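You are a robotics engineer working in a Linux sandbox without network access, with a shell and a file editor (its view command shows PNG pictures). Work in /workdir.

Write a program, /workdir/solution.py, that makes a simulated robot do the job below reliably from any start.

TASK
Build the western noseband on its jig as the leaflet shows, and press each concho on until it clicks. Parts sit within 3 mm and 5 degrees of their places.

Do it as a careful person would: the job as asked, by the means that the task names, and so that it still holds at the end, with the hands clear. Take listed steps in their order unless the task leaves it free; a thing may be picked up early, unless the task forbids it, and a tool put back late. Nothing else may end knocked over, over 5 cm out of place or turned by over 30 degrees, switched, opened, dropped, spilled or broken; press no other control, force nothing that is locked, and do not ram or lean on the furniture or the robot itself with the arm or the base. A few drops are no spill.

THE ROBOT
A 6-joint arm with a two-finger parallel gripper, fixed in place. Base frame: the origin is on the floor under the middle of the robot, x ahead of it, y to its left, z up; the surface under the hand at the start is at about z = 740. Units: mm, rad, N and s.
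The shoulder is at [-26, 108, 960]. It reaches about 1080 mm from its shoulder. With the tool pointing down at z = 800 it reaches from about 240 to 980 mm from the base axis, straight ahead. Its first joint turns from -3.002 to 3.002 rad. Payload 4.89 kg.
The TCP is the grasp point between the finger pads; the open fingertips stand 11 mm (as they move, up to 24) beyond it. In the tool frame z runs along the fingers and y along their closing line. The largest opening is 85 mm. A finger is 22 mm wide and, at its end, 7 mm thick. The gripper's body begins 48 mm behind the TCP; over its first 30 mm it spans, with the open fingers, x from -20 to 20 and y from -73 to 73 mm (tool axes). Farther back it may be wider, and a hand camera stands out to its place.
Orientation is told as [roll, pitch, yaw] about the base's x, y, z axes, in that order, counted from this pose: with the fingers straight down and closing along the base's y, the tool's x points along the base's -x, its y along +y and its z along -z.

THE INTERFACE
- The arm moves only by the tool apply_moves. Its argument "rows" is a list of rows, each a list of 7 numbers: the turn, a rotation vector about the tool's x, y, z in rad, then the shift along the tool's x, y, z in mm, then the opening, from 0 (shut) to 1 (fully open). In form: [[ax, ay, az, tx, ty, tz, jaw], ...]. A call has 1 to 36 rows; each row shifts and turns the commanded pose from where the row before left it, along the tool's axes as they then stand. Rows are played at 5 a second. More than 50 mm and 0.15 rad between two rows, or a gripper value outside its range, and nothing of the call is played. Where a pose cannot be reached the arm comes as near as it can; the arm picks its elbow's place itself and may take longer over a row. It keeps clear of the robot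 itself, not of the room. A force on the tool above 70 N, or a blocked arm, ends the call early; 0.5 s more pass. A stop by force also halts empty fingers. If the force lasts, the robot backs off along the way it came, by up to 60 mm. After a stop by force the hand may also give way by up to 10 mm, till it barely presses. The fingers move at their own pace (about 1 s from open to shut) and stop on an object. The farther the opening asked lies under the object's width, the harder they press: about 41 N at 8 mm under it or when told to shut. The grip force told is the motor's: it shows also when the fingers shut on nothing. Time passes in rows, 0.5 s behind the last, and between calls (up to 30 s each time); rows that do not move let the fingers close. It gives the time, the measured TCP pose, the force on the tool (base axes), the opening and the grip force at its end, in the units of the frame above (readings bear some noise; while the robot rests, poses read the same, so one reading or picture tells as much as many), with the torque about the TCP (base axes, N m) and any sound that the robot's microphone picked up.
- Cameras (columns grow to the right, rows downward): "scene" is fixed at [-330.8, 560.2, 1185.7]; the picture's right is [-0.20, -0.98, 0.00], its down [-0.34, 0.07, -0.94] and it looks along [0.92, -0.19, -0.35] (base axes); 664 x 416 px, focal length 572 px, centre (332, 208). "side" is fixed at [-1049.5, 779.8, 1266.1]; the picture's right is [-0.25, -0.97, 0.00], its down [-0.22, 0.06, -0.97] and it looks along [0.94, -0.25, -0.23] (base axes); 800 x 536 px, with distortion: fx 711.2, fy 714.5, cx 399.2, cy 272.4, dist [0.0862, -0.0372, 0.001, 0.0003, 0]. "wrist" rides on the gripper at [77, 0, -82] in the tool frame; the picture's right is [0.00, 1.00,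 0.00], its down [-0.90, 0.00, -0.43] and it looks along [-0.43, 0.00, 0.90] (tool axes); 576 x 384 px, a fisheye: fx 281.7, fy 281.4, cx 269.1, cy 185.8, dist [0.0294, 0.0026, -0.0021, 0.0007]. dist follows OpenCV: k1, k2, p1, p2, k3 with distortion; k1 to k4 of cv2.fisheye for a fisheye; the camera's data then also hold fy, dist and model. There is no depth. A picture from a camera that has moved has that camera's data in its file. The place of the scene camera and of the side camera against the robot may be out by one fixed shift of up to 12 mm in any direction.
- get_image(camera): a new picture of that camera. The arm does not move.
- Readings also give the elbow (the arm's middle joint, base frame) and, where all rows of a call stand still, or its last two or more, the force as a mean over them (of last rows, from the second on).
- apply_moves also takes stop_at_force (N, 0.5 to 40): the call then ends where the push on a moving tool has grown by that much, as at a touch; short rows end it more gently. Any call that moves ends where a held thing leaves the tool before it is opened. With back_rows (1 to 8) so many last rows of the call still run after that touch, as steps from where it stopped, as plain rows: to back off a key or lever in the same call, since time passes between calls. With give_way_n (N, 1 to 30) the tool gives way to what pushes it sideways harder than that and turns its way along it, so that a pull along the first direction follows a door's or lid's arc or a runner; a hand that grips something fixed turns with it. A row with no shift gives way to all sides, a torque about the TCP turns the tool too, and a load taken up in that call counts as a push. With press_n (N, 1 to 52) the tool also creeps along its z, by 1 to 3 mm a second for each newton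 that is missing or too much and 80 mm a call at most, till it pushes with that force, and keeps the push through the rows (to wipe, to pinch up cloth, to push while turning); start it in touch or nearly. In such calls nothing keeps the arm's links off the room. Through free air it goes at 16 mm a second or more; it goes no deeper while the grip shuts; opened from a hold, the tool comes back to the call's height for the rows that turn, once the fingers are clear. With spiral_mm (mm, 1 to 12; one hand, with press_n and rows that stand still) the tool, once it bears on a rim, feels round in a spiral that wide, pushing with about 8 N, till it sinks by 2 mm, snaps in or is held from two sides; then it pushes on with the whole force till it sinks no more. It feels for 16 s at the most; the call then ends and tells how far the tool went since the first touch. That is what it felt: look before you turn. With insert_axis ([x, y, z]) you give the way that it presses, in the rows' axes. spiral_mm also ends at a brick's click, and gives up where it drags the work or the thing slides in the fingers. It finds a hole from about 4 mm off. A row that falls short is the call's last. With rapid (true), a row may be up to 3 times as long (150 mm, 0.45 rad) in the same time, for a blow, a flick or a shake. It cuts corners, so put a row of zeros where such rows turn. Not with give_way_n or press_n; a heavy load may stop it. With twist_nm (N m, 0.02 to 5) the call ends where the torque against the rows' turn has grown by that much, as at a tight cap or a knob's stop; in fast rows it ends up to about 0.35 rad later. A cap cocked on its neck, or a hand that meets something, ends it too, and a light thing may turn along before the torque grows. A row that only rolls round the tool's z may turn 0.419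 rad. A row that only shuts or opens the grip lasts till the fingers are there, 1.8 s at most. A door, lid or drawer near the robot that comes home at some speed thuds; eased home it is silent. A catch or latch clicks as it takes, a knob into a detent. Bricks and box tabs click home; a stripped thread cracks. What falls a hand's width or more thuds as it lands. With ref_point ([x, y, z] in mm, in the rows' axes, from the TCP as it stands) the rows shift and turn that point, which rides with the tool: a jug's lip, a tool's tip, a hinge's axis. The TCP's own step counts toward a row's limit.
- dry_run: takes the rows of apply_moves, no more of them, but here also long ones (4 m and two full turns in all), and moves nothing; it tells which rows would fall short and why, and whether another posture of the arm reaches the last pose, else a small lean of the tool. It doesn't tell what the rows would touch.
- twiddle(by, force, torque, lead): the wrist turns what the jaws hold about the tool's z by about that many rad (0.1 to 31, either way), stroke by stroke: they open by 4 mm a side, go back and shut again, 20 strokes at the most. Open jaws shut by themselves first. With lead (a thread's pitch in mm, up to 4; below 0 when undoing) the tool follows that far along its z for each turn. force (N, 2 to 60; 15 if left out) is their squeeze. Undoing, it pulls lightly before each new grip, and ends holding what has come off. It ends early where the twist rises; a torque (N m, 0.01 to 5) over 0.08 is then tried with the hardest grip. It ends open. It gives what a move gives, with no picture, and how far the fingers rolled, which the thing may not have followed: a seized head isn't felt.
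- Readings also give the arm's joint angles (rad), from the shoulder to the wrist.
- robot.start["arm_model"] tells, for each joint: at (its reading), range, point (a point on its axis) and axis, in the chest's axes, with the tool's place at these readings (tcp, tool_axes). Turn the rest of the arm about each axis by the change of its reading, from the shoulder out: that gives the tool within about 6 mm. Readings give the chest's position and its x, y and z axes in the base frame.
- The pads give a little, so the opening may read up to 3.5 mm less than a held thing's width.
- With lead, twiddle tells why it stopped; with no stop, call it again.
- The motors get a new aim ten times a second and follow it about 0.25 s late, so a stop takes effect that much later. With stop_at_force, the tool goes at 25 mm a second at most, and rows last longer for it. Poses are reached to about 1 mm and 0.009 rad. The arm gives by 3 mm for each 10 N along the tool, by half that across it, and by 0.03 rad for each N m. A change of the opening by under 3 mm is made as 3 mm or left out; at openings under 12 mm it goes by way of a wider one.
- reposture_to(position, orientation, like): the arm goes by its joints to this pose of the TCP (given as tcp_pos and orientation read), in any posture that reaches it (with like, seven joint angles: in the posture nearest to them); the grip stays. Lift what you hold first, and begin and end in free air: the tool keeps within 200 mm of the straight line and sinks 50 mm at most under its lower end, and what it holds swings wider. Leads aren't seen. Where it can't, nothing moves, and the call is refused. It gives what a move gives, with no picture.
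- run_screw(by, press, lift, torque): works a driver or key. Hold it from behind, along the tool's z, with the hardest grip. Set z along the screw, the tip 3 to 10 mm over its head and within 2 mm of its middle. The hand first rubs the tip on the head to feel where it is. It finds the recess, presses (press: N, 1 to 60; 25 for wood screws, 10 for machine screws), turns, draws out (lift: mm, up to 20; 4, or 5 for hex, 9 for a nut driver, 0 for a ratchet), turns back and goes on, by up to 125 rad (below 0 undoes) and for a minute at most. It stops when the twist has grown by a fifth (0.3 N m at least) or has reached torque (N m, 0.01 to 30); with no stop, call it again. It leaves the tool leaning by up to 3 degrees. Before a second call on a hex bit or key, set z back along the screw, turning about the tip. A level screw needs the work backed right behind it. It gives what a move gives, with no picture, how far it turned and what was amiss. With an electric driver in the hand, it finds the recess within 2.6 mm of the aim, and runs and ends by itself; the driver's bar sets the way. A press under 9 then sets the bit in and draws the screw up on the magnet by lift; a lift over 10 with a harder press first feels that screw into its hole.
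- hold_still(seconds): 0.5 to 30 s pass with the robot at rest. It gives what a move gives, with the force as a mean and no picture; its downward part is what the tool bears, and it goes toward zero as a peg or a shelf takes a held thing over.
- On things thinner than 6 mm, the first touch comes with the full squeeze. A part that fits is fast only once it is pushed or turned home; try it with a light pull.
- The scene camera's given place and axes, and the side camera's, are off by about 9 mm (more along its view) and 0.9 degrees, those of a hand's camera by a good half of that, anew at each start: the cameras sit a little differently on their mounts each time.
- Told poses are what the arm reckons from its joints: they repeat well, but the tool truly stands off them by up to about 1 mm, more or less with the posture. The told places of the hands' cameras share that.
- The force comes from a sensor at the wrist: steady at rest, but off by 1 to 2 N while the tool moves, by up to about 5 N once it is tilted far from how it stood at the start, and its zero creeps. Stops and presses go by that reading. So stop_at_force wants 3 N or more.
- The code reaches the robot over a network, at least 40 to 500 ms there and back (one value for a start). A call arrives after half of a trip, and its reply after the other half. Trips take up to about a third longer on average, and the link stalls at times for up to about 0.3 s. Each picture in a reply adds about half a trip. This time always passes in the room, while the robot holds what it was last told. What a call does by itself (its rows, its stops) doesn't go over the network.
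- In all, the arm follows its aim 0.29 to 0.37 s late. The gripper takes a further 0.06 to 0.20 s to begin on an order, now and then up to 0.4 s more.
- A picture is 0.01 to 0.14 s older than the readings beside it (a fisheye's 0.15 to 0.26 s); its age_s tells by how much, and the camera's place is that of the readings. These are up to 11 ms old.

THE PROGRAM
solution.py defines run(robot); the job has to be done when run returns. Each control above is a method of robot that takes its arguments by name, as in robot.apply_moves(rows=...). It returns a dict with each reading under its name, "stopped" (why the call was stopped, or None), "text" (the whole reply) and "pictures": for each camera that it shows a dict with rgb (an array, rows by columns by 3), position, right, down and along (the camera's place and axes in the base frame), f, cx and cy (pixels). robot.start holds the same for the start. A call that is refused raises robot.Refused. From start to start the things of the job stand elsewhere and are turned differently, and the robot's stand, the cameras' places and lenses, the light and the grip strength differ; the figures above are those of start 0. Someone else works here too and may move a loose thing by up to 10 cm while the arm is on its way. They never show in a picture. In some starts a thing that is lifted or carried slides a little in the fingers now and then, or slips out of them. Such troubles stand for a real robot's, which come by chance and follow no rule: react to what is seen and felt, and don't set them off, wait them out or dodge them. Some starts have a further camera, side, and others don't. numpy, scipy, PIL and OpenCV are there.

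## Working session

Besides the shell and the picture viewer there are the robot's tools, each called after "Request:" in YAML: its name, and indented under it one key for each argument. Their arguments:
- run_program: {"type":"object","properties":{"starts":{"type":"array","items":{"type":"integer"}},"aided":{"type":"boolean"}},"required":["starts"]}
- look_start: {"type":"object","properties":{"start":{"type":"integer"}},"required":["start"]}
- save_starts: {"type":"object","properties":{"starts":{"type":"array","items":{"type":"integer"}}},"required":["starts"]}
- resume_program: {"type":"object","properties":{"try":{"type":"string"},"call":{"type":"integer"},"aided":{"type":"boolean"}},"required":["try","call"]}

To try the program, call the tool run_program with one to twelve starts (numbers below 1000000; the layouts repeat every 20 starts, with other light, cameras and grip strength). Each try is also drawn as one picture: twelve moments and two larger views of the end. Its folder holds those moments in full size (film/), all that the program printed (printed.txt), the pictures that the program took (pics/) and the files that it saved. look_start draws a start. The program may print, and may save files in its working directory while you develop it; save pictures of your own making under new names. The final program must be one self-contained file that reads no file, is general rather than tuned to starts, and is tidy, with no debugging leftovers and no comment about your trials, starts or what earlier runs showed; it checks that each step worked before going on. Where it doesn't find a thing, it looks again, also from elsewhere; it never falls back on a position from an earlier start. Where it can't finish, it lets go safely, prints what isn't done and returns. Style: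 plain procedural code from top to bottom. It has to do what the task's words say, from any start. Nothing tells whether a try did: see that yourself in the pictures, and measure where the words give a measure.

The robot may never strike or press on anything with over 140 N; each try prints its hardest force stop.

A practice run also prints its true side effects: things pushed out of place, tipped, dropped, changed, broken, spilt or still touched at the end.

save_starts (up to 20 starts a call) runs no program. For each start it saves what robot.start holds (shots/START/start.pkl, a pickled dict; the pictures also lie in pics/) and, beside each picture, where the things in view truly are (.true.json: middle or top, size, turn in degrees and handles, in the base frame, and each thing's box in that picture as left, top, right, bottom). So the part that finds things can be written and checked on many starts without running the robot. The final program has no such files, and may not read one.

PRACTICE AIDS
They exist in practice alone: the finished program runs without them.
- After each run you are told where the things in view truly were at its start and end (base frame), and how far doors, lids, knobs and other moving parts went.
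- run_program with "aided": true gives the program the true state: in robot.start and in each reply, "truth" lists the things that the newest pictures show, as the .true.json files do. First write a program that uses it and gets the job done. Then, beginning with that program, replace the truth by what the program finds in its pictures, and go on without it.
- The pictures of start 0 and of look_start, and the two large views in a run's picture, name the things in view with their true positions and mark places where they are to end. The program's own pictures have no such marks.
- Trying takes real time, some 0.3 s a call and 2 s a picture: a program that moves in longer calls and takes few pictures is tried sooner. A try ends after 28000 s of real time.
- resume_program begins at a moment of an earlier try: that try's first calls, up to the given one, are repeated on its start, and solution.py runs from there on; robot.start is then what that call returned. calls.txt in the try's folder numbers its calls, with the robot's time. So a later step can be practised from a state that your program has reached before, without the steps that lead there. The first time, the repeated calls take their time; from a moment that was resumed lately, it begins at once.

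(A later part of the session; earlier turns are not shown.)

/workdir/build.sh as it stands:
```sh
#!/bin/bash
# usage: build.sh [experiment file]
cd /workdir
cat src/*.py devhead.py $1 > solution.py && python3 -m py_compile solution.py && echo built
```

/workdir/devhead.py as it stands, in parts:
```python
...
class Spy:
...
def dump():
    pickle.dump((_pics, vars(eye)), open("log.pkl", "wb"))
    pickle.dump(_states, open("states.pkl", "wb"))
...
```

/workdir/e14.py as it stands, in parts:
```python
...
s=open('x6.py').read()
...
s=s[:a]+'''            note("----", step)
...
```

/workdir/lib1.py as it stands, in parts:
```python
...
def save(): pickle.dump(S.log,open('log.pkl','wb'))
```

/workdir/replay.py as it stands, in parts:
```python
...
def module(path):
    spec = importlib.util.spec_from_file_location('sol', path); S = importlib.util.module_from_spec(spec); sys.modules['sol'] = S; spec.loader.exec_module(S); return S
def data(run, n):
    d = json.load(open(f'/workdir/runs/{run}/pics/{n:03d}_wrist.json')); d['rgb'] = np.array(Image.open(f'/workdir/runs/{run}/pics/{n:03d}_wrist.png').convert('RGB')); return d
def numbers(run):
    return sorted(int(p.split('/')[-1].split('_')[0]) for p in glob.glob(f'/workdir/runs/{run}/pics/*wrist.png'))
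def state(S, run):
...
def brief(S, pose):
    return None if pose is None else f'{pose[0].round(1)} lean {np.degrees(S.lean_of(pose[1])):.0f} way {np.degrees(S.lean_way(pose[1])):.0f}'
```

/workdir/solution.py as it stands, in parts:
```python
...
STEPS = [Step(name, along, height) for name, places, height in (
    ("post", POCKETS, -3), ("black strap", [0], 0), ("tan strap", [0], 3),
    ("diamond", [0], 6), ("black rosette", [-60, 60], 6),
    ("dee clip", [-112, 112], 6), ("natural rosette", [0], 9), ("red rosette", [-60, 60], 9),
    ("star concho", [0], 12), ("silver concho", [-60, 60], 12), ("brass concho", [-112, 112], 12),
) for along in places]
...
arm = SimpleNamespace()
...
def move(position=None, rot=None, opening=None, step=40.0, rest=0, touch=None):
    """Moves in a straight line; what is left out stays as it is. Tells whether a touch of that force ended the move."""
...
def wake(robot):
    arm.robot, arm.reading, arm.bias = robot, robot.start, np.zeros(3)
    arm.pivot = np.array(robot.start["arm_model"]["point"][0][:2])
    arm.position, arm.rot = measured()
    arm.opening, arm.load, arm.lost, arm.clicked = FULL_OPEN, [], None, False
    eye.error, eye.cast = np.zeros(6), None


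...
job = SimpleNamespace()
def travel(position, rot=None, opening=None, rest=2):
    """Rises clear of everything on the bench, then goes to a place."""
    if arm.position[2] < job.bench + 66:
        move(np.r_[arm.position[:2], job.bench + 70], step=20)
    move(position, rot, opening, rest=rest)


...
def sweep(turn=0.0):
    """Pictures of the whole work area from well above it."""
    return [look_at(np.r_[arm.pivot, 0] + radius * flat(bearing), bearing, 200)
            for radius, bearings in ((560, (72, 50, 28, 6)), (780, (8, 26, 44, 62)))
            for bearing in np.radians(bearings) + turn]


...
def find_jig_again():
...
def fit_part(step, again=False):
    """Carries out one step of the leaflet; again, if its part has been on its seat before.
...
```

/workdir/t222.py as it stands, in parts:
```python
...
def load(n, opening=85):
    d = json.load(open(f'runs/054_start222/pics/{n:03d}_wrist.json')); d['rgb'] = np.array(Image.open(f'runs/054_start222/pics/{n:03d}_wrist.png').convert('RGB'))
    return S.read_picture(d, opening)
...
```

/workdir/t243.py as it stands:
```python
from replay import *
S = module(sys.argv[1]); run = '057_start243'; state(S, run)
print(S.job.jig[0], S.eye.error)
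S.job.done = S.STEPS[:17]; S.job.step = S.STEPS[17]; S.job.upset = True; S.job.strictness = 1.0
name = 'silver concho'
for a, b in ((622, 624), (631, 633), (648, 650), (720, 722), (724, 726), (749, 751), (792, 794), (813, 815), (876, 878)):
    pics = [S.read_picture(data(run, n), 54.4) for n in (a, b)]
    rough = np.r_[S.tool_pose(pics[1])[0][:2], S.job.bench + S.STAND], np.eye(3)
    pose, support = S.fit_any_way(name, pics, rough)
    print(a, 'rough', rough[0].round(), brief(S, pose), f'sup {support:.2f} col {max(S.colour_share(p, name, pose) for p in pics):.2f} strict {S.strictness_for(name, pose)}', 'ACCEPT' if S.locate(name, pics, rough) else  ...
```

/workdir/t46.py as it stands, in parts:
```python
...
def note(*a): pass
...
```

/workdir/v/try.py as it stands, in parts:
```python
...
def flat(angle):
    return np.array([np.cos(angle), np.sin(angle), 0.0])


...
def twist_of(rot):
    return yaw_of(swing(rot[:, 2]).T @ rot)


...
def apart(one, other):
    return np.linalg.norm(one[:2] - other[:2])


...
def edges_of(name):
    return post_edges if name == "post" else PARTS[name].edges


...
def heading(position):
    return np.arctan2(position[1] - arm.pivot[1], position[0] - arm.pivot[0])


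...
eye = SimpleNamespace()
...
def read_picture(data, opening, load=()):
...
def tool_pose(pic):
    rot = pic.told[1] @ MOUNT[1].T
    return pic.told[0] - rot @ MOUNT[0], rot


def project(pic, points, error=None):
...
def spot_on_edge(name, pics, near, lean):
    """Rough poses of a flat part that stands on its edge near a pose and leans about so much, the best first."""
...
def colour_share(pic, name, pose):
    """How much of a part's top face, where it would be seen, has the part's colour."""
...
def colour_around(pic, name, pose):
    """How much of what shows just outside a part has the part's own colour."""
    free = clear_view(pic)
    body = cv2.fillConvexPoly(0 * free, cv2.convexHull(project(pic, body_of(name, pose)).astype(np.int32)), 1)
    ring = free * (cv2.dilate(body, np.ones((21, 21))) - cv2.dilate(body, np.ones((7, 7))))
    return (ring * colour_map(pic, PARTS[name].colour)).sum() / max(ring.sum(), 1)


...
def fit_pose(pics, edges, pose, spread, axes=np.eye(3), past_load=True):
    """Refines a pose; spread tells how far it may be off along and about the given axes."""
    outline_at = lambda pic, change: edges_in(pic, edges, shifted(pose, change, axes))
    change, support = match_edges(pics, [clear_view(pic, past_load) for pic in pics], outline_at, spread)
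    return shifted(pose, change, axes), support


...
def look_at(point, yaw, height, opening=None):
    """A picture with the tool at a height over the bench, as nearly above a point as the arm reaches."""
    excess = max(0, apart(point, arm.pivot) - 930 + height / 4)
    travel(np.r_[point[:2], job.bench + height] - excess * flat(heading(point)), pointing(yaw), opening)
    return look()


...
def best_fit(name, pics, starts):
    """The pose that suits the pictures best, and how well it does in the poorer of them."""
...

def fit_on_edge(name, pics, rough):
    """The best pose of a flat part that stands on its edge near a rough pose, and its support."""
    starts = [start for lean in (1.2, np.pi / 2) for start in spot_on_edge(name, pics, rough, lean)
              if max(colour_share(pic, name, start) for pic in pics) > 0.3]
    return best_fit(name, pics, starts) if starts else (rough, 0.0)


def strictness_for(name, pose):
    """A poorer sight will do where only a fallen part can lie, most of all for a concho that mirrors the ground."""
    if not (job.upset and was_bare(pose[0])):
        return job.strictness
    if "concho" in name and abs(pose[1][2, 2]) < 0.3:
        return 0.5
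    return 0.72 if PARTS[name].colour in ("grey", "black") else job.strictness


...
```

```bash
cd /workdir && cat ed.py && python3 - <<'E'
from ed import *
import re
p='src/e_find.py'; s=open(p).read()
old=s[s.index('def fit_on_edge'):s.index('def strictness_for')]
new='''def stands_out(name, pics, pose):
    """Whether a part's colour shows at a pose and not all round it."""
    return (max(colour_share(pic, name, pose) for pic in pics) > 0.3
            and max(colour_around(pic, name, pose) for pic in pics) < 0.33)


def fit_on_edge(name, pics, rough):
    """The best pose of a flat part that stands on its edge near a rough pose, and its support."""
    starts = [start for lean in (1.2, np.pi / 2) for start in spot_on_edge(name, pics, rough, lean)]
    starts = [start for start in starts if stands_out(name, pics, start)]
    return best_fit(name, pics, starts) if starts else (rough, 0.0)


'''
open(p,'w').write(s.replace(old,new))
E
./final.sh v/try.py && time python3 t243.py v/try.py && time python3 tfalse.py v/try.py 057_start243 615 "silver concho" "star concho"
```

```text
def sub(p,a,b,cnt=1):
    p='/workdir/src/'+p; s=open(p).read(); assert s.count(a)>=1,(p,a); open(p,'w').write(s.replace(a,b) if cnt==0 else s.replace(a,b,cnt))
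def cut(p,a,b,new):
    p='/workdir/src/'+p; s=open(p).read(); i=s.index(a); j=s.index(b,i) if b else len(s); open(p,'w').write(s[:i]+new+s[j:])
final built
[669.14 351.04 760.13] [ 2.78 -3.37 -7.22  0.01  0.   -0.01]
622 rough [833. 150. 758.] [833.7 148.8 764.5] lean 180 way -0 sup 0.27 col 0.80 strict 1.0 ACCEPT
631 rough [835. 144. 758.] [834.2 148.  763.2] lean 180 way -0 sup 0.25 col 0.84 strict 1.0 
648 rough [887.  85. 758.] [896.4  84.2 746.1] lean 0 way 0 sup 0.24 col 0.78 strict 1.0 
720 rough [820. 143. 758.] [831.3 148.4 750.1] lean 0 way 0 sup 0.28 col 0.80 strict 1.0 ACCEPT
724 rough [940. 130. 758.] [956.8 133.8 747.6] lean 0 way 0 sup 0.28 col 0.77 strict 1.0 
749 rough [880.  82. 758.] [896.1  84.6 747.3] lean 0 way 0 sup 0.25 col 0.75 strict 1.0 
792 rough [819. 150. 758.] [831.8 148.  748.7] lean 0 way 0 sup 0.25 col 0.87 strict 1.0 ACCEPT
813 rough [879.  93. 758.] [896.1  84.4 747.2] lean 0 way 0 sup 0.26 col 0.78 strict 1.0 
876 rough [879.  81. 758.] [896.3  84.8 746.8] lean 0 way 0 sup 0.24 col 0.76 strict 1.0 
104 tests
792 silver concho rough [819. 150.] [837.  139.4 762.4] lean 93 way -25 sup 0.50 col 0.87 around [0.17, 0.19]
622 silver concho rough [833. 150.] [837.9 138.6 760.4] lean 86 way -36 sup 0.49 col 0.91 around [0.16, 0.18]
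720 silver concho rough [820. 143.] [836.9 139.2 762.8] lean 91 way -29 sup 0.48 col 0.77 around [0.16, 0.18]
631 silver concho rough [835. 144.] [846.1 137.6 755.3] lean 69 way -18 sup 0.45 col 0.37 around [0.18, 0.14]
720 star concho rough [820. 143.] [837.4 138.7 761.3] lean 82 way -35 sup 0.40 col 0.68 around [0.16, 0.16]
792 star concho rough [819. 150.] [838.5 137.4 758.8] lean 83 way -33 sup 0.37 col 0.69 around [0.15, 0.17]
728 silver concho rough [890. 315.] [910.8 326.5 785.9] lean 62 way 41 sup 0.36 col 0.65 around [0.3, 0.0]
631 star concho rough [835. 144.] [836.6 131.4 763.5] lean 69 way -31 sup 0.34 col 0.38 around [0.1, 0.12]
690 silver concho rough [431. 550.] [433.5 541.3 743.5] lean 71 way 59 sup 0.33 col 1.00 around [0.26, 0.3]
817 star concho rough [564. 642.] [572.  640.4 769.2] lean 92 way 134 sup 0.31 col 1.00 around [0.04, 0.26]
779 silver concho rough [947. 210.] [976.6 233.6 758.4] lean 68 way -40 sup 0.30 col 1.00 around [0.27, 0.31]
892 silver concho rough [563. 643.] [566.7 643.9 761.6] lean 92 way -44 sup 0.28 col 0.37 around [0.33, 0.28]
real	2m58.606s
user	4m20.258s
sys	0m1.357s

real	2m12.937s
user	4m12.503s
sys	0m7.418s
```

```bash
cd /workdir && ls runs/057_start239 runs/057_start243 | head -40; cat runs/057_start239/printed.txt runs/057_start243/printed.txt; sed -n 255,330p runs/057_start239/calls.txt; cat x6.py x7.py
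```

```text
runs/057_start239:
calls.txt
film
film.png
pics
printed.txt
solution.py

runs/057_start243:
calls.txt
film
film.png
pics
printed.txt
solution.py
post: the part slipped out of the fingers
tan strap: the part slipped out of the fingers
tan strap: the part slipped out of the fingers
Stopped: no diamond was found. Not done: diamond, black rosette, black rosette, dee clip, dee clip, natural rosette, red rosette, red rosette, star concho, silver concho, silver concho, brass concho, brass concho
post: the part slipped out of the fingers
post: the part slipped out of the fingers
silver concho: the part slipped out of the fingers
Stopped: no silver concho was found. Not done: silver concho, brass concho, brass concho
255 445.2 s apply_moves
256 447.3 s apply_moves
257 448.5 s apply_moves
258 449.6 s apply_moves
259 452.8 s apply_moves
260 453.7 s apply_moves
261 454.7 s apply_moves
262 456.4 s apply_moves
263 456.6 s get_image
264 458.1 s apply_moves
265 459.7 s apply_moves
266 461.0 s apply_moves
267 462.5 s apply_moves
268 463.7 s apply_moves
269 465.2 s apply_moves
270 465.4 s get_image
271 468.8 s apply_moves
272 468.9 s get_image
273 474.4 s apply_moves
274 474.6 s get_image
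275 481.2 s apply_moves
276 481.4 s get_image
277 484.8 s apply_moves
278 484.9 s get_image
279 495.2 s apply_moves
280 495.3 s get_image
281 497.2 s apply_moves
282 497.4 s get_image
283 501.0 s apply_moves
284 506.0 s apply_moves
285 506.1 s get_image
286 508.5 s apply_moves
287 508.7 s get_image
288 511.1 s apply_moves
289 511.3 s get_image
290 513.7 s apply_moves
291 513.9 s get_image
292 516.3 s apply_moves
293 516.5 s get_image
294 519.1 s apply_moves
295 519.3 s get_image
296 521.9 s apply_moves
297 522.0 s get_image
298 524.9 s apply_moves
299 525.0 s get_image
300 531.4 s apply_moves
301 531.5 s get_image
302 534.9 s apply_moves
303 535.1 s get_image
304 539.9 s apply_moves
305 544.9 s apply_moves
306 545.2 s get_image
307 547.6 s apply_moves
308 547.7 s get_image
309 550.2 s apply_moves
310 550.3 s get_image
311 552.8 s apply_moves
312 552.9 s get_image
313 555.4 s apply_moves
314 555.5 s get_image
315 558.2 s apply_moves
316 558.3 s get_image
317 561.0 s apply_moves
318 561.1 s get_image
319 563.8 s apply_moves
320 563.9 s get_image
321 580.9 s apply_moves
322 583.2 s apply_moves
323 583.4 s get_image
324 585.9 s apply_moves
325 586.0 s get_image
326 588.4 s apply_moves
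327 588.6 s get_image
328 591.0 s apply_moves
329 591.1 s get_image
330 593.6 s apply_moves
import json
RUN, STATE, CALL, N, NEAR, *AGAIN = json.load(open("/workdir/x6.json"))
def run(robot):
    global find, STEPS, print
    robot = Spy(robot)
    print = lambda *a: note("PRINT", *a)
    try:
        restore(robot, RUN, STATE); _calls[0] = CALL; job.homes = {}; job.upset = job.shaken = False
        arm.position, arm.rot = measured(); arm.opening = min(85, arm.reading["gripper_width"]); arm.load = []
        raw = pickle.load(open(f"/workdir/runs/{RUN}/log.pkl", "rb"))[0][:8]
        job.pics = [read_picture(dict(c, rgb=cv2.imdecode(c["rgb"], 1)), 85) for _, c, r in raw]
        first, _find = [arm.position] if NEAR is None else [np.array(NEAR, float)] if NEAR else [], find
        def find(step, near=None):
            if first: job.upset = True
            return _find(step, first.pop() if first else near)
        for step in STEPS[len(job.done):][:N]:
            note("----", step)
            if AGAIN and step == STEPS[len(job.done)] and not job.homes:
                job.step = step; job.homes[step] = seat_of(step)
                while not (fit_part(step, True) and clear_jig()): pass
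            elif "strap" in step.name: fit_strap(step)
            else: fit_part(step)
            job.done.append(step)
        travel(np.r_[arm.position[:2], job.bench + 200])
    except Trouble as t: __import__("builtins").print("Trouble", t)
    finally: dump()
# resume with the strap on a fallen post; home is given by hand as the real run would have had it
exec(open("/workdir/x6.py").read())
_tool_at = tool_at
def tool_at(pose, grip, period, wanted):
    import inspect
    if inspect.stack()[1].function == "fit_part":
        pose = np.array([412.7, 730.4, 758.79]), turn_z(np.radians(135.3)); wanted = heading(pose[0])
        globals()["_home"] = pose
    return _tool_at(pose, grip, period, wanted)
_check = check_layer
def check_layer():
    job.leads["black strap"] = [_home]; _check()
```

```bash
cd /workdir && cat > xres.py <<'E'
import json
RUN, CALL, DONE, N, NEAR, OPENING = json.load(open("/workdir/xres.json"))
def run(robot):
    global find, print
    robot = Spy(robot)
    print = lambda *a: note("PRINT", *a)
    try:
        wake(robot); _calls[0] = CALL
        e, j = pickle.load(open(f"/workdir/v/state_{RUN}.pkl", "rb")); vars(eye).update(e); vars(job).update(j)
        job.done, job.emptied, job.homes, job.upset, job.shaken = STEPS[:DONE], [], {}, False, False
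        arm.opening = min(85, arm.reading["gripper_width"])
        move(opening=85)
        job.pics, job.leads = sweep(), {}
        find_jig_again()
        first, _find = [np.array(NEAR, float)] if NEAR else [], find
        def find(step, near=None):
            if first: job.upset = True
            return _find(step, first.pop() if first else near)
        for step in STEPS[DONE:][:N]:
            note("----", step)
            fit_part(step); job.done.append(step)
        travel(np.r_[arm.position[:2], job.bench + 200])
    except Trouble as t: __import__("builtins").print("Trouble", t)
    finally: dump()
E
echo '["057_start239", 282, 7, 1, null, 85]' > xres.json; ./build.sh xres.py
```

```text
built
```

Request:
resume_program:
  try: "057_start239"
  call: 282

```text
start 239: the program ran to its end; ended at 632 s after 82 calls; force stops 0; side effects: none; picture: runs/058_start239/film.png
truly, at the start (base frame, mm): noseband jig middle [605.0, 421.0, 750.0], turned -45.0 degrees; rivet post middle [308.0, 553.0, 759.0], turned -140.0 degrees; rivet post middle [248.0, 547.0, 759.0], turned 41.0 degrees; rivet post middle [179.0, 580.0, 750.0], turned -31.0 degrees; rivet post middle [313.0, 462.0, 759.0], turned -152.0 degrees; rivet post middle [349.0, 443.0, 759.0], turned 161.0 degrees; black backing strap middle [448.0, 695.0, 760.0], turned -45.0 degrees; tan stitched strap middle [881.0, 244.0, 760.0], turned -46.0 degrees; turquoise diamond middle [820.0, 184.0, 759.0], turned -46.0 degrees; black rosette middle [322.0, 699.0, 759.0], turned -45.0 degrees; black rosette middle [751.0, 254.0, 759.0], turned -46.0 degrees; red rosette middle [387.0, 634.0, 759.0], turned -45.0 degrees; red rosette middle [888.0, 113.0, 759.0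], turned -46.0 degrees; natural rosette middle [452.0, 569.0, 759.0], turned -45.0 degrees; dee clip middle [295.0, 616.0, 761.0], turned -45.0 degrees; dee clip middle [373.0, 538.0, 761.0], turned -45.0 degrees
truly, at the end (base frame, mm): noseband jig middle [605.0, 421.0, 750.0], turned -45.0 degrees; rivet post middle [605.0, 420.0, 767.0], turned -169.0 degrees; rivet post middle [562.0, 464.0, 767.0], turned 5.0 degrees; rivet post middle [526.0, 500.0, 767.0], turned -53.0 degrees; rivet post middle [647.0, 378.0, 767.0], turned 180.0 degrees; rivet post middle [683.0, 341.0, 767.0], turned 133.0 degrees; black backing strap middle [604.0, 421.0, 762.0], turned -45.0 degrees; tan stitched strap middle [605.0, 420.0, 765.0], turned -45.0 degrees; turquoise diamond middle [605.0, 420.0, 768.0], turned 133.0 degrees; black rosette middle [322.0, 699.0, 759.0], turned -45.0 degrees; black rosette middle [767.0, 268.0, 756.0], turned -43.0 degrees; red rosette middle [387.0, 634.0, 759.0], turned -45.0 degrees; red rosette middle [888.0, 113.0, 759.0], turned -46.0 degrees; natural rosette middle [452.0, 569.0, 759.0], turned -45.0 degrees; dee clip middle [295.0, 616.0, 761.0], turned -45.0 degrees; dee clip middle [373.0, 538.0, 761.0], turned -45.0 degrees
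```

```bash
cd /workdir && cat runs/058_start239/notes.txt | cut -c1-260
```

```text
[307] jig again [605.2  420.   760.17] -44.95 [0.94 0.87]
[307] ---- Step(name='diamond', along=0, height=6)
[307] candidates diamond [(0.46, 816, 200)]
[311] examine diamond (array([819.2 , 201.74, 771.65]), np.float64(-171.9), np.float64(89.6)) 0.75 0.88
[318] examine diamond (array([805.19, 179.24, 756.91]), np.float64(132.5), np.float64(16.8)) 0.63 1.00
[321]    ! [797.17 178.81 773.85] o[0.115, -0.271, -0.155] F[-0.3, -0.7, 0.4] w58.0/0.1 ["stopped in row 6: the force on the tool changed by as much as was asked; the commanded pose now lies on the row's line, as far along as the tool got"]
[321] felt 1.24 [-0.3, -0.7, 0.4]
[323] gripped diamond [797.17 178.31 775.45] o[0.112, -0.271, -0.155] F[-0.4, -1.4, 3.3] w44.4/30.4 [796.77 178.34 774.61] 1.24
[326]    ! [735.07 256.31 811.45] o[0.075, -0.187, -0.133] F[0.3, 0.0, 0.1] w0.3/2.1 ['stopped in row 5: the held thing left the tool; the commanded pose is now the measured one']
[326] PRINT diamond: the part slipped out of the fingers
[326] MISHAP the part slipped out of the fingers
[331] candidates diamond [(0.84, 767, 240)]
[335] examine diamond (array([768.05, 238.84, 759.56]), np.float64(132.2), np.float64(18.7)) 0.63 1.00
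[339] gripped diamond [768.61 232.63 776.42] o[0.019, -0.324, 1.616] F[0.2, -0.2, 0.8] w44.9/30.1 [768.67 232.67 777.91] None
[343] jig [0.17 0.17 0.  ] -0.04 [0.95]
[343] in hand 0 [ 1.42 -0.04  0.01] [-0.07 -0.39  0.14] [0.81 0.82 0.83]
[348]    ! [605.78 418.16 796.63] o[-0.002, 0.011, -1.466] F[0.0, -0.1, 1.5] w44.9/29.8 ["stopped in row 3: the force on the tool changed by as much as was asked; the commanded pose now lies on the row's line, as far along as the tool got"]
[348] felt 17.49 [0.0, -0.1, 1.5]
[349]    ! [606.08 418.46 796.63] o[-0.002, 0.011, -1.466] F[0.1, 0.5, 1.4] w44.9/29.8 ["stopped in row 3: the force on the tool changed by as much as was asked; the commanded pose now lies on the row's line, as far along as the tool got"]
[349] felt 17.49 [0.1, 0.5, 1.4]
[349] down [ -0.47   0.63 -12.49]
[352] jig [0.16 0.3  0.  ] -0.04 [0.95]
[352] in hand 0 [ 1.45 -0.05 -0.  ] [-0.08 -0.4   0.27] [0.82 0.83 0.84]
[357]    ! [605.88 419.5  788.32] o[-0.002, 0.011, -1.466] F[0.3, -0.1, 0.5] w44.9/30.0 ["stopped in row 5: the force on the tool changed by as much as was asked; the commanded pose now lies on the row's line, as far along as the tool got"]
[357] felt 9.19 [0.3, -0.1, 0.5]
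[357] down [ 0.53  0.44 -4.19]
[363] examine diamond (array([605.02, 419.61, 767.84]), np.float64(-46.3), np.float64(0.0)) 0.70 1.00
[363] seated? [ 0.07 -0.51  1.67] -1.35 0.00
```

View /workdir/runs/058_start239/film.png

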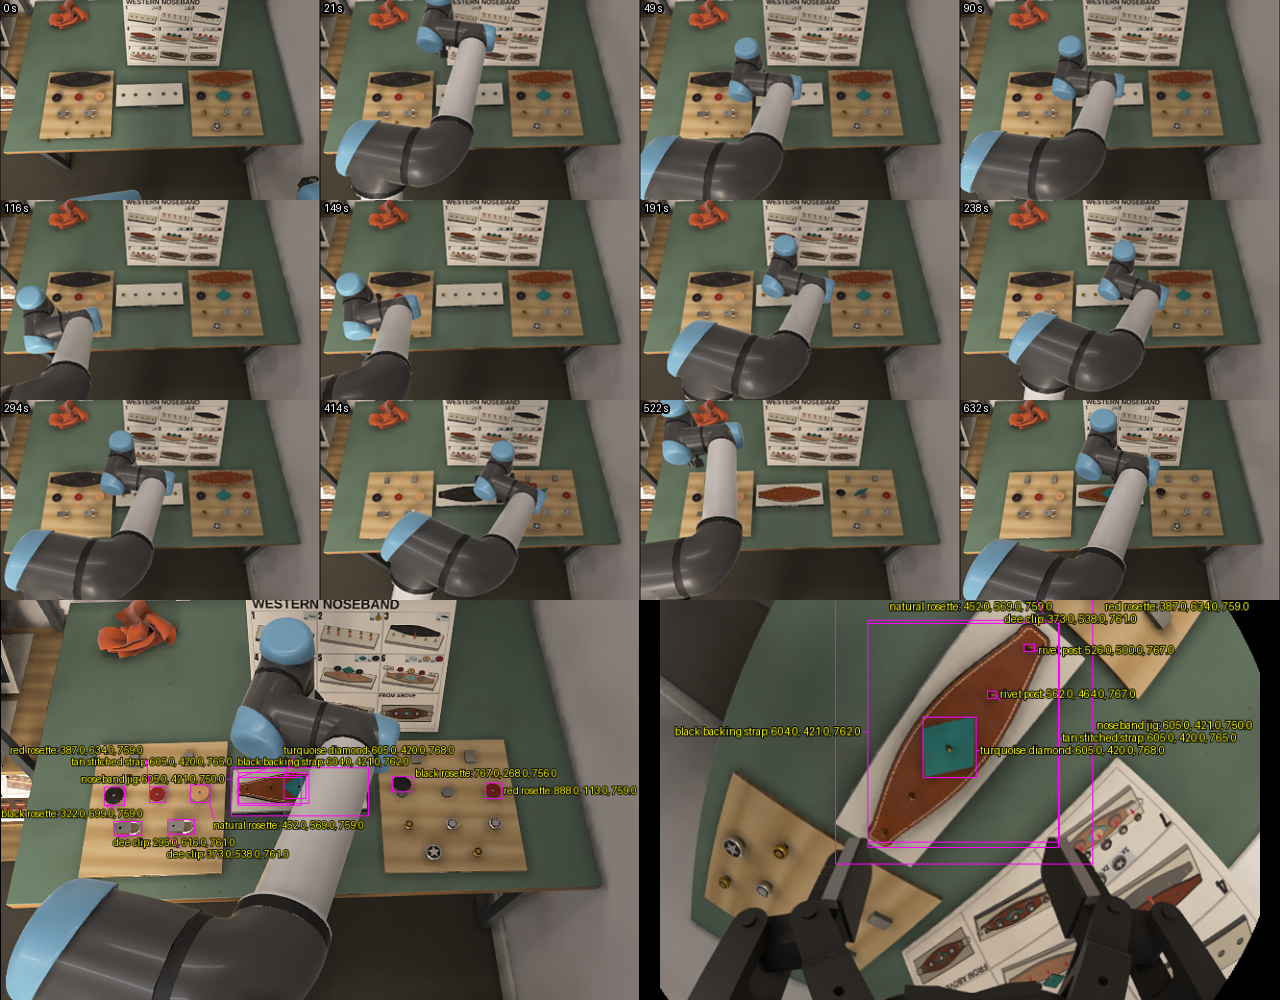

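```bash
cd /workdir && sed -n 560,635p runs/057_start243/calls.txt | paste - - -; echo '["057_start243", 620, 17, 3, null, 85]' > xres.json
```

```text
560 950.2 s apply_moves	561 950.2 s get_image	562 951.9 s apply_moves
563 951.9 s get_image	564 953.6 s apply_moves	565 953.7 s get_image
566 956.7 s apply_moves	567 956.8 s get_image	568 960.2 s apply_moves
569 960.3 s get_image	570 969.1 s apply_moves	571 969.2 s get_image
572 971.0 s apply_moves	573 971.1 s get_image	574 975.6 s apply_moves
575 975.7 s get_image	576 979.1 s apply_moves	577 979.2 s get_image
578 988.6 s apply_moves	579 988.7 s get_image	580 992.1 s apply_moves
581 992.2 s get_image	582 1001.9 s apply_moves	583 1002.0 s get_image
584 1005.5 s apply_moves	585 1005.5 s get_image	586 1015.1 s apply_moves
587 1015.2 s get_image	588 1018.6 s apply_moves	589 1018.7 s get_image
590 1028.8 s apply_moves	591 1028.9 s get_image	592 1032.3 s apply_moves
593 1032.4 s get_image	594 1042.3 s apply_moves	595 1042.4 s get_image
596 1045.9 s apply_moves	597 1046.0 s get_image	598 1052.7 s apply_moves
599 1052.8 s get_image	600 1056.2 s apply_moves	601 1056.3 s get_image
602 1063.3 s apply_moves	603 1063.3 s get_image	604 1066.8 s apply_moves
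605 1066.9 s get_image	606 1073.5 s apply_moves	607 1073.6 s get_image
608 1077.1 s apply_moves	609 1077.2 s get_image	610 1086.9 s apply_moves
611 1087.0 s get_image	612 1090.4 s apply_moves	613 1090.5 s get_image
614 1100.7 s apply_moves	615 1100.8 s get_image	616 1104.2 s apply_moves
617 1104.3 s get_image	618 1115.1 s apply_moves	619 1115.2 s get_image
620 1118.7 s apply_moves	621 1118.7 s get_image	622 1127.2 s apply_moves
623 1127.3 s get_image	624 1130.7 s apply_moves	625 1130.8 s get_image
626 1140.8 s apply_moves	627 1140.9 s get_image	628 1144.3 s apply_moves
629 1144.4 s get_image	630 1152.3 s apply_moves	631 1152.4 s get_image
632 1155.8 s apply_moves	633 1155.9 s get_image	634 1163.3 s apply_moves
635 1165.7 s apply_moves		
```

Request:
resume_program:
  try: "057_start243"
  call: 621

```text
start 243: the program ran to its end; ended at 1581 s after 222 calls; force stops 0; side effects: none; picture: runs/059_start243/film.png
truly, at the start (base frame, mm): noseband jig middle [668.0, 351.0, 750.0], turned -115.0 degrees; rivet post middle [322.0, 500.0, 750.0], turned -70.0 degrees; rivet post middle [367.0, 443.0, 745.0], turned -72.0 degrees; rivet post middle [272.0, 605.0, 759.0], turned -113.0 degrees; rivet post middle [470.0, 468.0, 759.0], turned 143.0 degrees; rivet post middle [412.0, 496.0, 759.0], turned -80.0 degrees; black backing strap middle [518.0, 695.0, 760.0], turned -45.0 degrees; tan stitched strap middle [950.0, 264.0, 760.0], turned -45.0 degrees; turquoise diamond middle [889.0, 203.0, 759.0], turned -45.0 degrees; black rosette middle [392.0, 699.0, 759.0], turned -45.0 degrees; black rosette middle [820.0, 272.0, 759.0], turned -45.0 degrees; red rosette middle [458.0, 634.0, 759.0], turned -45.0 degrees; red rosette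 middle [958.0, 134.0, 759.0], turned -45.0 degrees; natural rosette middle [523.0, 569.0, 759.0], turned -45.0 degrees; dee clip middle [366.0, 616.0, 761.0], turned -45.0 degrees; dee clip middle [443.0, 538.0, 761.0], turned -45.0 degrees
truly, at the end (base frame, mm): noseband jig middle [668.0, 351.0, 750.0], turned -115.0 degrees; rivet post middle [694.0, 405.0, 767.0], turned -82.0 degrees; rivet post middle [668.0, 351.0, 767.0], turned -105.0 degrees; rivet post middle [716.0, 453.0, 767.0], turned -148.0 degrees; rivet post middle [621.0, 250.0, 767.0], turned 122.0 degrees; rivet post middle [643.0, 297.0, 767.0], turned -105.0 degrees; black backing strap middle [668.0, 351.0, 762.0], turned -115.0 degrees; tan stitched strap middle [668.0, 351.0, 765.0], turned -115.0 degrees; turquoise diamond middle [668.0, 351.0, 768.0], turned -116.0 degrees; black rosette middle [642.0, 297.0, 768.0], turned -54.0 degrees; black rosette middle [694.0, 405.0, 768.0], turned -16.0 degrees; red rosette middle [642.0, 297.0, 771.0], turned -54.0 degrees; red rosette middle [694.0, 406.0, 771.0], turned 26.0 degrees; natural rosette middle [668.0, 351.0, 771.0], turned -35.0 degrees; dee clip middle [614.0, 237.0, 770.0], turned -114.0 degrees; dee clip middle [722.0, 466.0, 770.0], turned 65.0 degrees
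```

```bash
cd /workdir && cat runs/059_start243/notes.txt | cut -c1-230
```

```text
[645] jig again [669.3  351.2  760.13] -114.99 [0.86 0.84]
[645] ---- Step(name='silver concho', along=60, height=12)
[645] candidates silver concho [(0.9, 891, 314), (0.9, 747, 133), (0.89, 479, 729), (0.88, 564, 640), (0.82, 881, 198), (0.8, 975, 221), (0.76, 385, 690), (0.75, 806, 284), (0.73, 816, 265)]
[649] examine silver concho (array([895.87, 297.93, 753.11]), np.float64(81.9), np.float64(82.2)) 0.33 1.00
[653] candidates silver concho [(0.87, 883, 207), (0.72, 816, 273), (0.66, 976, 226), (0.66, 898, 303), (0.57, 833, 153), (0.52, 943, 145), (0.51, 729, 366), (0.48, 764, 444), (0.46, 723, 340)]
[657] examine silver concho (array([902.5 , 303.73, 760.12]), np.float64(170.0), np.float64(180.0)) 0.15 1.00
[661] examine silver concho (array([886.85, 204.28, 756.88]), np.float64(180.0), np.float64(180.0)) 0.33 1.00
[665] examine silver concho (array([819.23, 275.44, 748.43]), np.float64(32.7), np.float64(0.0)) 0.23 0.89
[669] examine silver concho (array([978.56, 230.77, 753.22]), np.float64(-52.5), np.float64(63.4)) 0.49 1.00
[677] clear spot [373.3  555.2  744.63] 58.95 True
[678]    ! [949.16 243.64 817.14] o[-0.002, 0.002, 2.264] F[0.4, -0.7, 0.9] w36.3/0.1 ['out of reach, approached as far as the arm can: row 19 (row 19: joint 3 at its end (1 is at the shoulder); short by 35.0 mm and 0.052 rad)']
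[680]    ! [952.56 241.74 801.74] o[-0.006, 0.003, 2.264] F[0.1, -0.8, 1.4] w36.3/0.2 ['out of reach, approached as far as the arm can: row 1 (row 1: joint 3 at its end (1 is at the shoulder); short by 25.0 mm and 0.0 rad)']
[682]    ! [955.46 239.14 778.74] o[-0.006, 0.005, 2.264] F[0.3, -0.6, 0.8] w36.3/0.1 ['out of reach, approached as far as the arm can: row 1 (row 1: joint 3 at its end (1 is at the shoulder); short by 21.0 mm and 0.0 rad)']
[683]    ! [956.66 237.74 778.84] o[-0.009, 0.007, 2.264] F[0.7, -0.2, 0.9] w36.3/0.1 ['out of reach, approached as far as the arm can: row 1 (row 1: joint 3 at its end (1 is at the shoulder); short by 20.0 mm and 0.0 rad)']
[684] gripped silver concho [956.66 237.64 778.84] o[-0.009, 0.007, 2.264] F[0.7, -0.5, 0.6] w14.3/0.1 [980.23 228.97 774.11] None
[685] PRINT silver concho: the fingers missed the part
[685] MISHAP the fingers missed the part
[688] resync [-25.6   12.46   3.53] 55.37
[690] candidates silver concho [(0.9, 948, 135), (0.89, 889, 88), (0.85, 883, 204), (0.75, 818, 269), (0.68, 900, 299), (0.67, 979, 218), (0.63, 882, 400), (0.62, 836, 146), (0.51, 902, 382)]
[694] examine silver concho (array([996.92, 226.86, 749.96]), np.float64(0.7), np.float64(0.0)) 0.18 0.85
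[698] examine silver concho (array([958.02, 134.12, 745.61]), np.float64(33.1), np.float64(0.0)) 0.25 0.78
[702] examine silver concho (array([886.91, 204.16, 756.61]), np.float64(180.0), np.float64(180.0)) 0.33 1.00
[706] examine silver concho (array([902.28, 303.6 , 760.93]), np.float64(160.0), np.float64(180.0)) 0.16 1.00
[710] examine silver concho (array([896.29,  84.76, 746.76]), np.float64(12.5), np.float64(0.0)) 0.26 0.75
[714] examine silver concho (array([755.37, 137.82, 757.93]), np.float64(160.0), np.float64(180.0)) 0.31 1.00
[718] candidates silver concho [(0.97, 883, 85), (0.93, 750, 136), (0.9, 702, 302), (0.88, 880, 200), (0.82, 691, 285), (0.77, 814, 267), (0.7, 681, 267), (0.7, 823, 143), (0.64, 689, 82)]
[722] examine silver concho (array([755.62, 137.89, 757.69]), np.float64(-180.0), np.float64(180.0)) 0.29 1.00
[726] examine silver concho (array([897.37,  84.88, 744.95]), np.float64(-1.5), np.float64(0.0)) 0.24 0.78
[730] examine silver concho (array([837.63, 138.74, 761.06]), np.float64(-25.7), np.float64(86.5)) 0.52 0.87
[735] gripped silver concho [840.26 137.47 780.69] o[0.002, 0.0, 2.52] F[0.7, -0.4, 1.0] w24.9/24.5 [839.86 137.14 780.89] None
[740]    ! [384.16 542.67 767.49] o[-0.004, 1.185, -0.738] F[1.5, -0.7, 0.7] w24.9/24.5 ["stopped in row 10: the force on the tool changed by as much as was asked; the commanded pose now lies on the row's line, as far along as the
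[740] felt 17.80 [1.5, -0.7, 0.7]
[740] stand [-1.74 -0.94  2.8 ] [1.5, -0.7, 0.7]
[747] examine silver concho (array([372.64, 554.08, 749.25]), np.float64(2.8), np.float64(0.0)) 0.74 1.00
[752] gripped silver concho [372.34 554.35 772.64] o[0.002, -0.002, -0.206] F[0.3, -1.1, 6.6] w24.9/26.1 [372.64 554.08 772.91] None
[756] jig [-0.24 -0.12  0.  ] -0.07 [0.9]
[756] in hand 0 [-0.12  0.12  0.09] [0.01 0.13 0.07] [0.75 0.75 0.75]
[761]    ! [643.86 296.82 798.04] o[0.0, -0.007, 0.885] F[1.1, -0.5, 2.5] w24.9/26.5 ["stopped in row 5: the force on the tool changed by as much as was asked; the commanded pose now lies on the row's line, as far along as the too
[761] felt 7.43 [1.1, -0.5, 2.5]
[761] down [-0.44  0.19 -2.43]
[767] examine silver concho (array([644.15, 297.48, 774.44]), np.float64(-114.7), np.float64(0.0)) 0.70 1.00
[767] seated? [-0.63 -0.05  2.31] 0.33 0.00
[770]    ! [644.7  296.73 803.89] o[0.0, -0.003, 0.471] F[0.1, -1.3, 3.0] w0.0/19.1 ['heard: snap', "stopped in row 7: the force on the tool changed by as much as was asked; the commanded pose now lies on the row's line, as far al
[770] press home 20 [ 0.77 -0.16  0.07] True
[775] examine silver concho (array([644.5 , 296.88, 773.08]), np.float64(-84.8), np.float64(0.0)) 0.68 1.00
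[775] seated? [-0.23  0.52  0.95] 0.24 0.00
[775] ---- Step(name='brass concho', along=-112, height=12)
[775] candidates brass concho [(0.89, 816, 79), (0.87, 766, 209)]
[779] examine brass concho (array([819.41,  73.33, 756.47]), np.float64(0.0), np.float64(0.0)) 0.69 0.81
[784] gripped brass concho [819.02  73.53 781.26] o[-0.002, -0.003, 0.098] F[0.8, -0.9, 1.4] w19.6/28.9 [818.98  73.72 781.53] None
[789] jig [-0.   -0.56  0.  ] -0.05 [0.96]
[789] in hand 0 [0.56 0.11 0.09] [ 0.01 -0.12 -0.  ] [0.74 0.75 0.75]
[794]    ! [717.14 453.1  798.67] o[-0.005, -0.005, 1.14] F[0.9, -0.9, 2.5] w19.6/28.7 ["stopped in row 5: the force on the tool changed by as much as was asked; the commanded pose now lies on the row's line, as far along as the t
[794] felt 7.83 [0.9, -0.9, 2.5]
[794] down [ 0.12 -0.36 -2.82]
[800] examine brass concho (array([716.98, 453.44, 774.14]), np.float64(-115.0), np.float64(0.0)) 0.68 0.81
[800] seated? [-0.75  0.13  2.01] 0.00 0.00
[803]    ! [716.94 452.76 803.65] o[-0.002, -0.002, 0.606] F[-0.1, -1.2, 4.6] w0.0/19.1 ['heard: snap', "stopped in row 7: the force on the tool changed by as much as was asked; the commanded pose now lies on the row's line, as fa
[803] press home 20 [ 0.41 -0.05 -0.16] True
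[808] examine brass concho (array([717.15, 452.85, 773.08]), np.float64(-115.0), np.float64(0.0)) 0.67 0.78
[808] seated? [-0.29  0.54  0.95] 0.00 0.00
[808] ---- Step(name='brass concho', along=112, height=12)
[812] examine brass concho (array([768.15, 213.3 , 756.62]), np.float64(0.0), np.float64(0.0)) 0.64 0.79
[818] gripped brass concho [767.78 214.06 781.48] o[-0.002, -0.002, 0.3] F[0.6, -0.7, 0.6] w20.0/29.2 [767.72 213.43 781.53] None
[822] jig [1.13 0.37 0.  ] 0.02 [0.88]
[822] in hand 0 [0.28 0.17 0.02] [ 0.03 -0.15  0.  ] [0.77 0.78 0.78]
[827]    ! [622.   250.18 798.75] o[-0.007, 0.002, 1.137] F[0.3, -0.9, 2.3] w20.0/28.8 ["stopped in row 5: the force on the tool changed by as much as was asked; the commanded pose now lies on the row's line, as far along as the t
[827] felt 7.75 [0.3, -0.9, 2.3]
[827] down [-0.09  0.2  -2.75]
[833] examine brass concho (array([622.2 , 250.45, 774.34]), np.float64(-115.0), np.float64(0.0)) 0.70 0.81
[833] seated? [-1.01 -0.    2.21] 0.00 0.00
[836]    ! [622.2  249.69 803.63] o[-0.003, -0.005, 0.417] F[0.4, -1.3, 3.0] w0.0/18.5 ['heard: snap', "stopped in row 7: the force on the tool changed by as much as was asked; the commanded pose now lies on the row's line, as far
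[836] press home 20 [ 0.43  0.15 -0.18] True
[841] examine brass concho (array([622.35, 249.97, 773.04]), np.float64(-115.0), np.float64(0.0)) 0.68 0.74
[841] seated? [-0.64  0.34  0.91] 0.00 0.00
```

View /workdir/runs/059_start243/film.png

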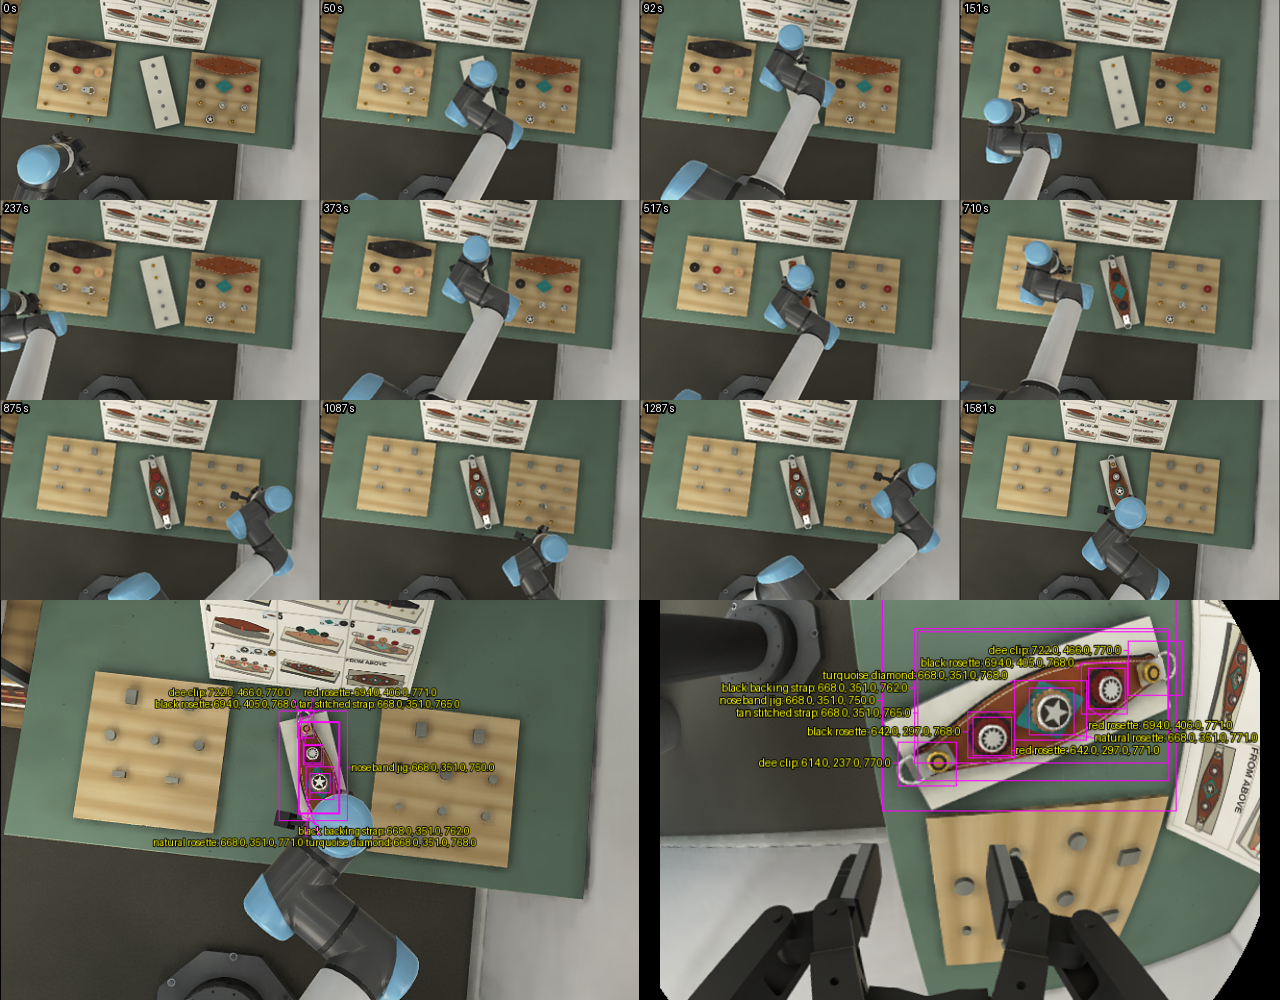

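```bash
cd /workdir && ls runs/059_start243/pics | head -5; ls runs/059_start243/pics | wc -l; cat > tconf.py <<'E'
from replay import *
S = module('v/try.py'); state(S, '057_start243')
def close(run, first, at):
    out = []
    for n in numbers(run):
        if n < first: continue
        d = json.load(open(f'/workdir/runs/{run}/pics/{n:03d}_wrist.json')); d['rgb'] = np.zeros((4, 4, 3))
        p, r = S.tool_pose(S.read_picture(d, 85))
        if abs(p[2] - S.job.bench - 72) < 4 and S.apart(p, at) < 60: out.append((run, n, round(np.degrees(S.twist_of(r @ S.HAND_DOWN))), p))
    return out
name = 'silver concho'
for at in (np.array([837.6, 138.7, 761]), np.array([978.5, 230.8, 753.2])):
    views = close('057_start243', 560, at) + close('059_start243', 0, at)
    print([(v[0][:3], v[1], v[2]) for v in views])
    pics = [S.read_picture(data(v[0], v[1]), 54.4) for v in views]
    best = (None, 0)
    for k in range(len(views) - 1):
        if views[k][0][:3] == '059' and np.linalg.norm(views[k][3] - views[k + 1][3]) < 6:
            pose, sup = S.fit_on_edge(name, pics[k:k + 2], (np.r_[at[:2], 757.6], np.eye(3)))
            print(views[k][1], brief(S, pose), round(sup, 2))
            if sup > best[1]: best = pose, sup, k
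    pose, _, k = best
    for j, (v, pic) in enumerate(zip(views, pics)):
        p, s = S.fit_pose([pics[k], pics[k + 1], pic], S.edges_of(name), pose, [1, 1, 1, .06, .06, .05], pose[1])
        print('  ', v[0][:3], v[1], 'yaw', v[2], s)
E
python3 tconf.py
```

```text
680_wrist.json
680_wrist.png
683_wrist.json
683_wrist.png
685_wrist.json
144
[('057', 584, -60), ('057', 586, 15), ('057', 622, -60), ('057', 624, 15), ('057', 631, -60), ('057', 633, 15), ('057', 720, -60), ('057', 722, 15), ('057', 792, -60), ('057', 794, 15), ('059', 792, -60), ('059', 794, 15)]
792 [845.9 138.8 757.3] lean 68 way -14 0.4
   057 584 yaw -60 [0.46 0.37 0.32]
   057 586 yaw 15 [0.44 0.37 0.32]
   057 622 yaw -60 [0.46 0.36 0.42]
   057 624 yaw 15 [0.46 0.39 0.38]
   057 631 yaw -60 [0.45 0.36 0.41]
   057 633 yaw 15 [0.46 0.38 0.36]
   057 720 yaw -60 [0.46 0.38 0.51]
   057 722 yaw 15 [0.45 0.39 0.39]
   057 792 yaw -60 [0.47 0.37 0.44]
   057 794 yaw 15 [0.4  0.41 0.34]
   059 792 yaw -60 [0.47 0.37 0.47]
   059 794 yaw 15 [0.44 0.39 0.39]
[('057', 779, -60), ('057', 781, 15), ('059', 729, -60), ('059', 731, 15), ('059', 754, -60), ('059', 756, 15)]
729 [978.5 230.8 757.6] lean 0 way 0 0.0
754 [979.7 231.6 752. ] lean 67 way -47 0.41
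   057 779 yaw -60 [0.39 0.48 0.38]
   057 781 yaw 15 [0.38 0.47 0.44]
   059 729 yaw -60 [0.42 0.47 0.44]
   059 731 yaw 15 [0.4  0.48 0.5 ]
   059 754 yaw -60 [0.42 0.47 0.42]
   059 756 yaw 15 [0.39 0.48 0.48]
```

```bash
cd /workdir && cat > xviews.py <<'E'
def run(robot):
    robot = Spy(robot)
    try:
        wake(robot); _calls[0] = 621
        e, j = pickle.load(open(f"/workdir/v/state_057_start243.pkl", "rb")); vars(eye).update(e); vars(job).update(j)
        move(opening=54.4)
        for at in ((837.6, 138.7), (978.5, 230.8), (896, 300), (887, 204), (755, 138), (433, 545), (560, 643)):
            at = np.r_[at, 757.0]
            for turn in np.radians([-180, -135, -90, -45, 0, 45, 90, 135]):
                yaw = heading(at) + turn
                look_at(at - 25 * flat(yaw), yaw, 72, 54.4)
                note("view", at, np.degrees(yaw))
        travel(np.r_[arm.position[:2], job.bench + 200])
    finally: dump()
E
./build.sh xviews.py
```

```text
built
```

Request:
resume_program:
  try: "057_start243"
  call: 621

```text
start 243: the program ran to its end; ended at 1325 s after 120 calls; force stops 0; side effects: none; picture: runs/060_start243/film.png
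truly, at the start (base frame, mm): noseband jig middle [668.0, 351.0, 750.0], turned -115.0 degrees; rivet post middle [322.0, 500.0, 750.0], turned -70.0 degrees; rivet post middle [367.0, 443.0, 745.0], turned -72.0 degrees; rivet post middle [272.0, 605.0, 759.0], turned -113.0 degrees; rivet post middle [470.0, 468.0, 759.0], turned 143.0 degrees; rivet post middle [412.0, 496.0, 759.0], turned -80.0 degrees; black backing strap middle [518.0, 695.0, 760.0], turned -45.0 degrees; tan stitched strap middle [950.0, 264.0, 760.0], turned -45.0 degrees; turquoise diamond middle [889.0, 203.0, 759.0], turned -45.0 degrees; black rosette middle [392.0, 699.0, 759.0], turned -45.0 degrees; black rosette middle [820.0, 272.0, 759.0], turned -45.0 degrees; red rosette middle [458.0, 634.0, 759.0], turned -45.0 degrees; red rosette middle [958.0, 134.0, 759.0], turned -45.0 degrees; natural rosette middle [523.0, 569.0, 759.0], turned -45.0 degrees; dee clip middle [366.0, 616.0, 761.0], turned -45.0 degrees; dee clip middle [443.0, 538.0, 761.0], turned -45.0 degrees
truly, at the end (base frame, mm): noseband jig middle [668.0, 351.0, 750.0], turned -115.0 degrees; rivet post middle [716.0, 452.0, 767.0], turned -149.0 degrees; rivet post middle [643.0, 297.0, 767.0], turned -105.0 degrees; black backing strap middle [668.0, 351.0, 762.0], turned -115.0 degrees; tan stitched strap middle [669.0, 351.0, 765.0], turned -115.0 degrees; turquoise diamond middle [669.0, 351.0, 768.0], turned -116.0 degrees; black rosette middle [643.0, 297.0, 768.0], turned -54.0 degrees; black rosette middle [694.0, 405.0, 768.0], turned -16.0 degrees; red rosette middle [643.0, 297.0, 771.0], turned -54.0 degrees; red rosette middle [694.0, 406.0, 771.0], turned 26.0 degrees; natural rosette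 middle [669.0, 351.0, 771.0], turned -35.0 degrees; dee clip middle [613.0, 235.0, 770.0], turned -115.0 degrees; dee clip middle [722.0, 465.0, 770.0], turned 65.0 degrees; brass concho middle [767.0, 213.0, 760.0], turned -45.0 degrees; sun concho middle [694.0, 405.0, 777.0], turned 5.0 degrees; star concho middle [668.0, 351.0, 777.0], turned 29.0 degrees
```

```bash
cd /workdir && cp v/final_056.py solution.py && cat > tconf2.py <<'E'
from replay import *
import cv2
S = module('v/try.py'); state(S, '057_start243')
run = '060_start243'; ns = numbers(run)[-56:]
ats = ((837.6, 138.7), (978.5, 230.8), (896, 300), (887, 204), (755, 138), (433, 545), (560, 643))
rows = []
for i, at in enumerate(ats):
    row = []
    for n in ns[8 * i:8 * i + 8]:
        d = data(run, n); pic = S.read_picture(d, 54.4)
        c = S.project(pic, np.r_[at, 756.])
        row.append(cv2.resize(cv2.getRectSubPix(d['rgb'], (100, 100), tuple(c.tolist())), None, fx=2, fy=2, interpolation=cv2.INTER_CUBIC))
    rows.append(np.hstack(row))
Image.fromarray(np.vstack(rows)).save('v/views.png')
E
python3 tconf2.py
```

```text
(no output)
```

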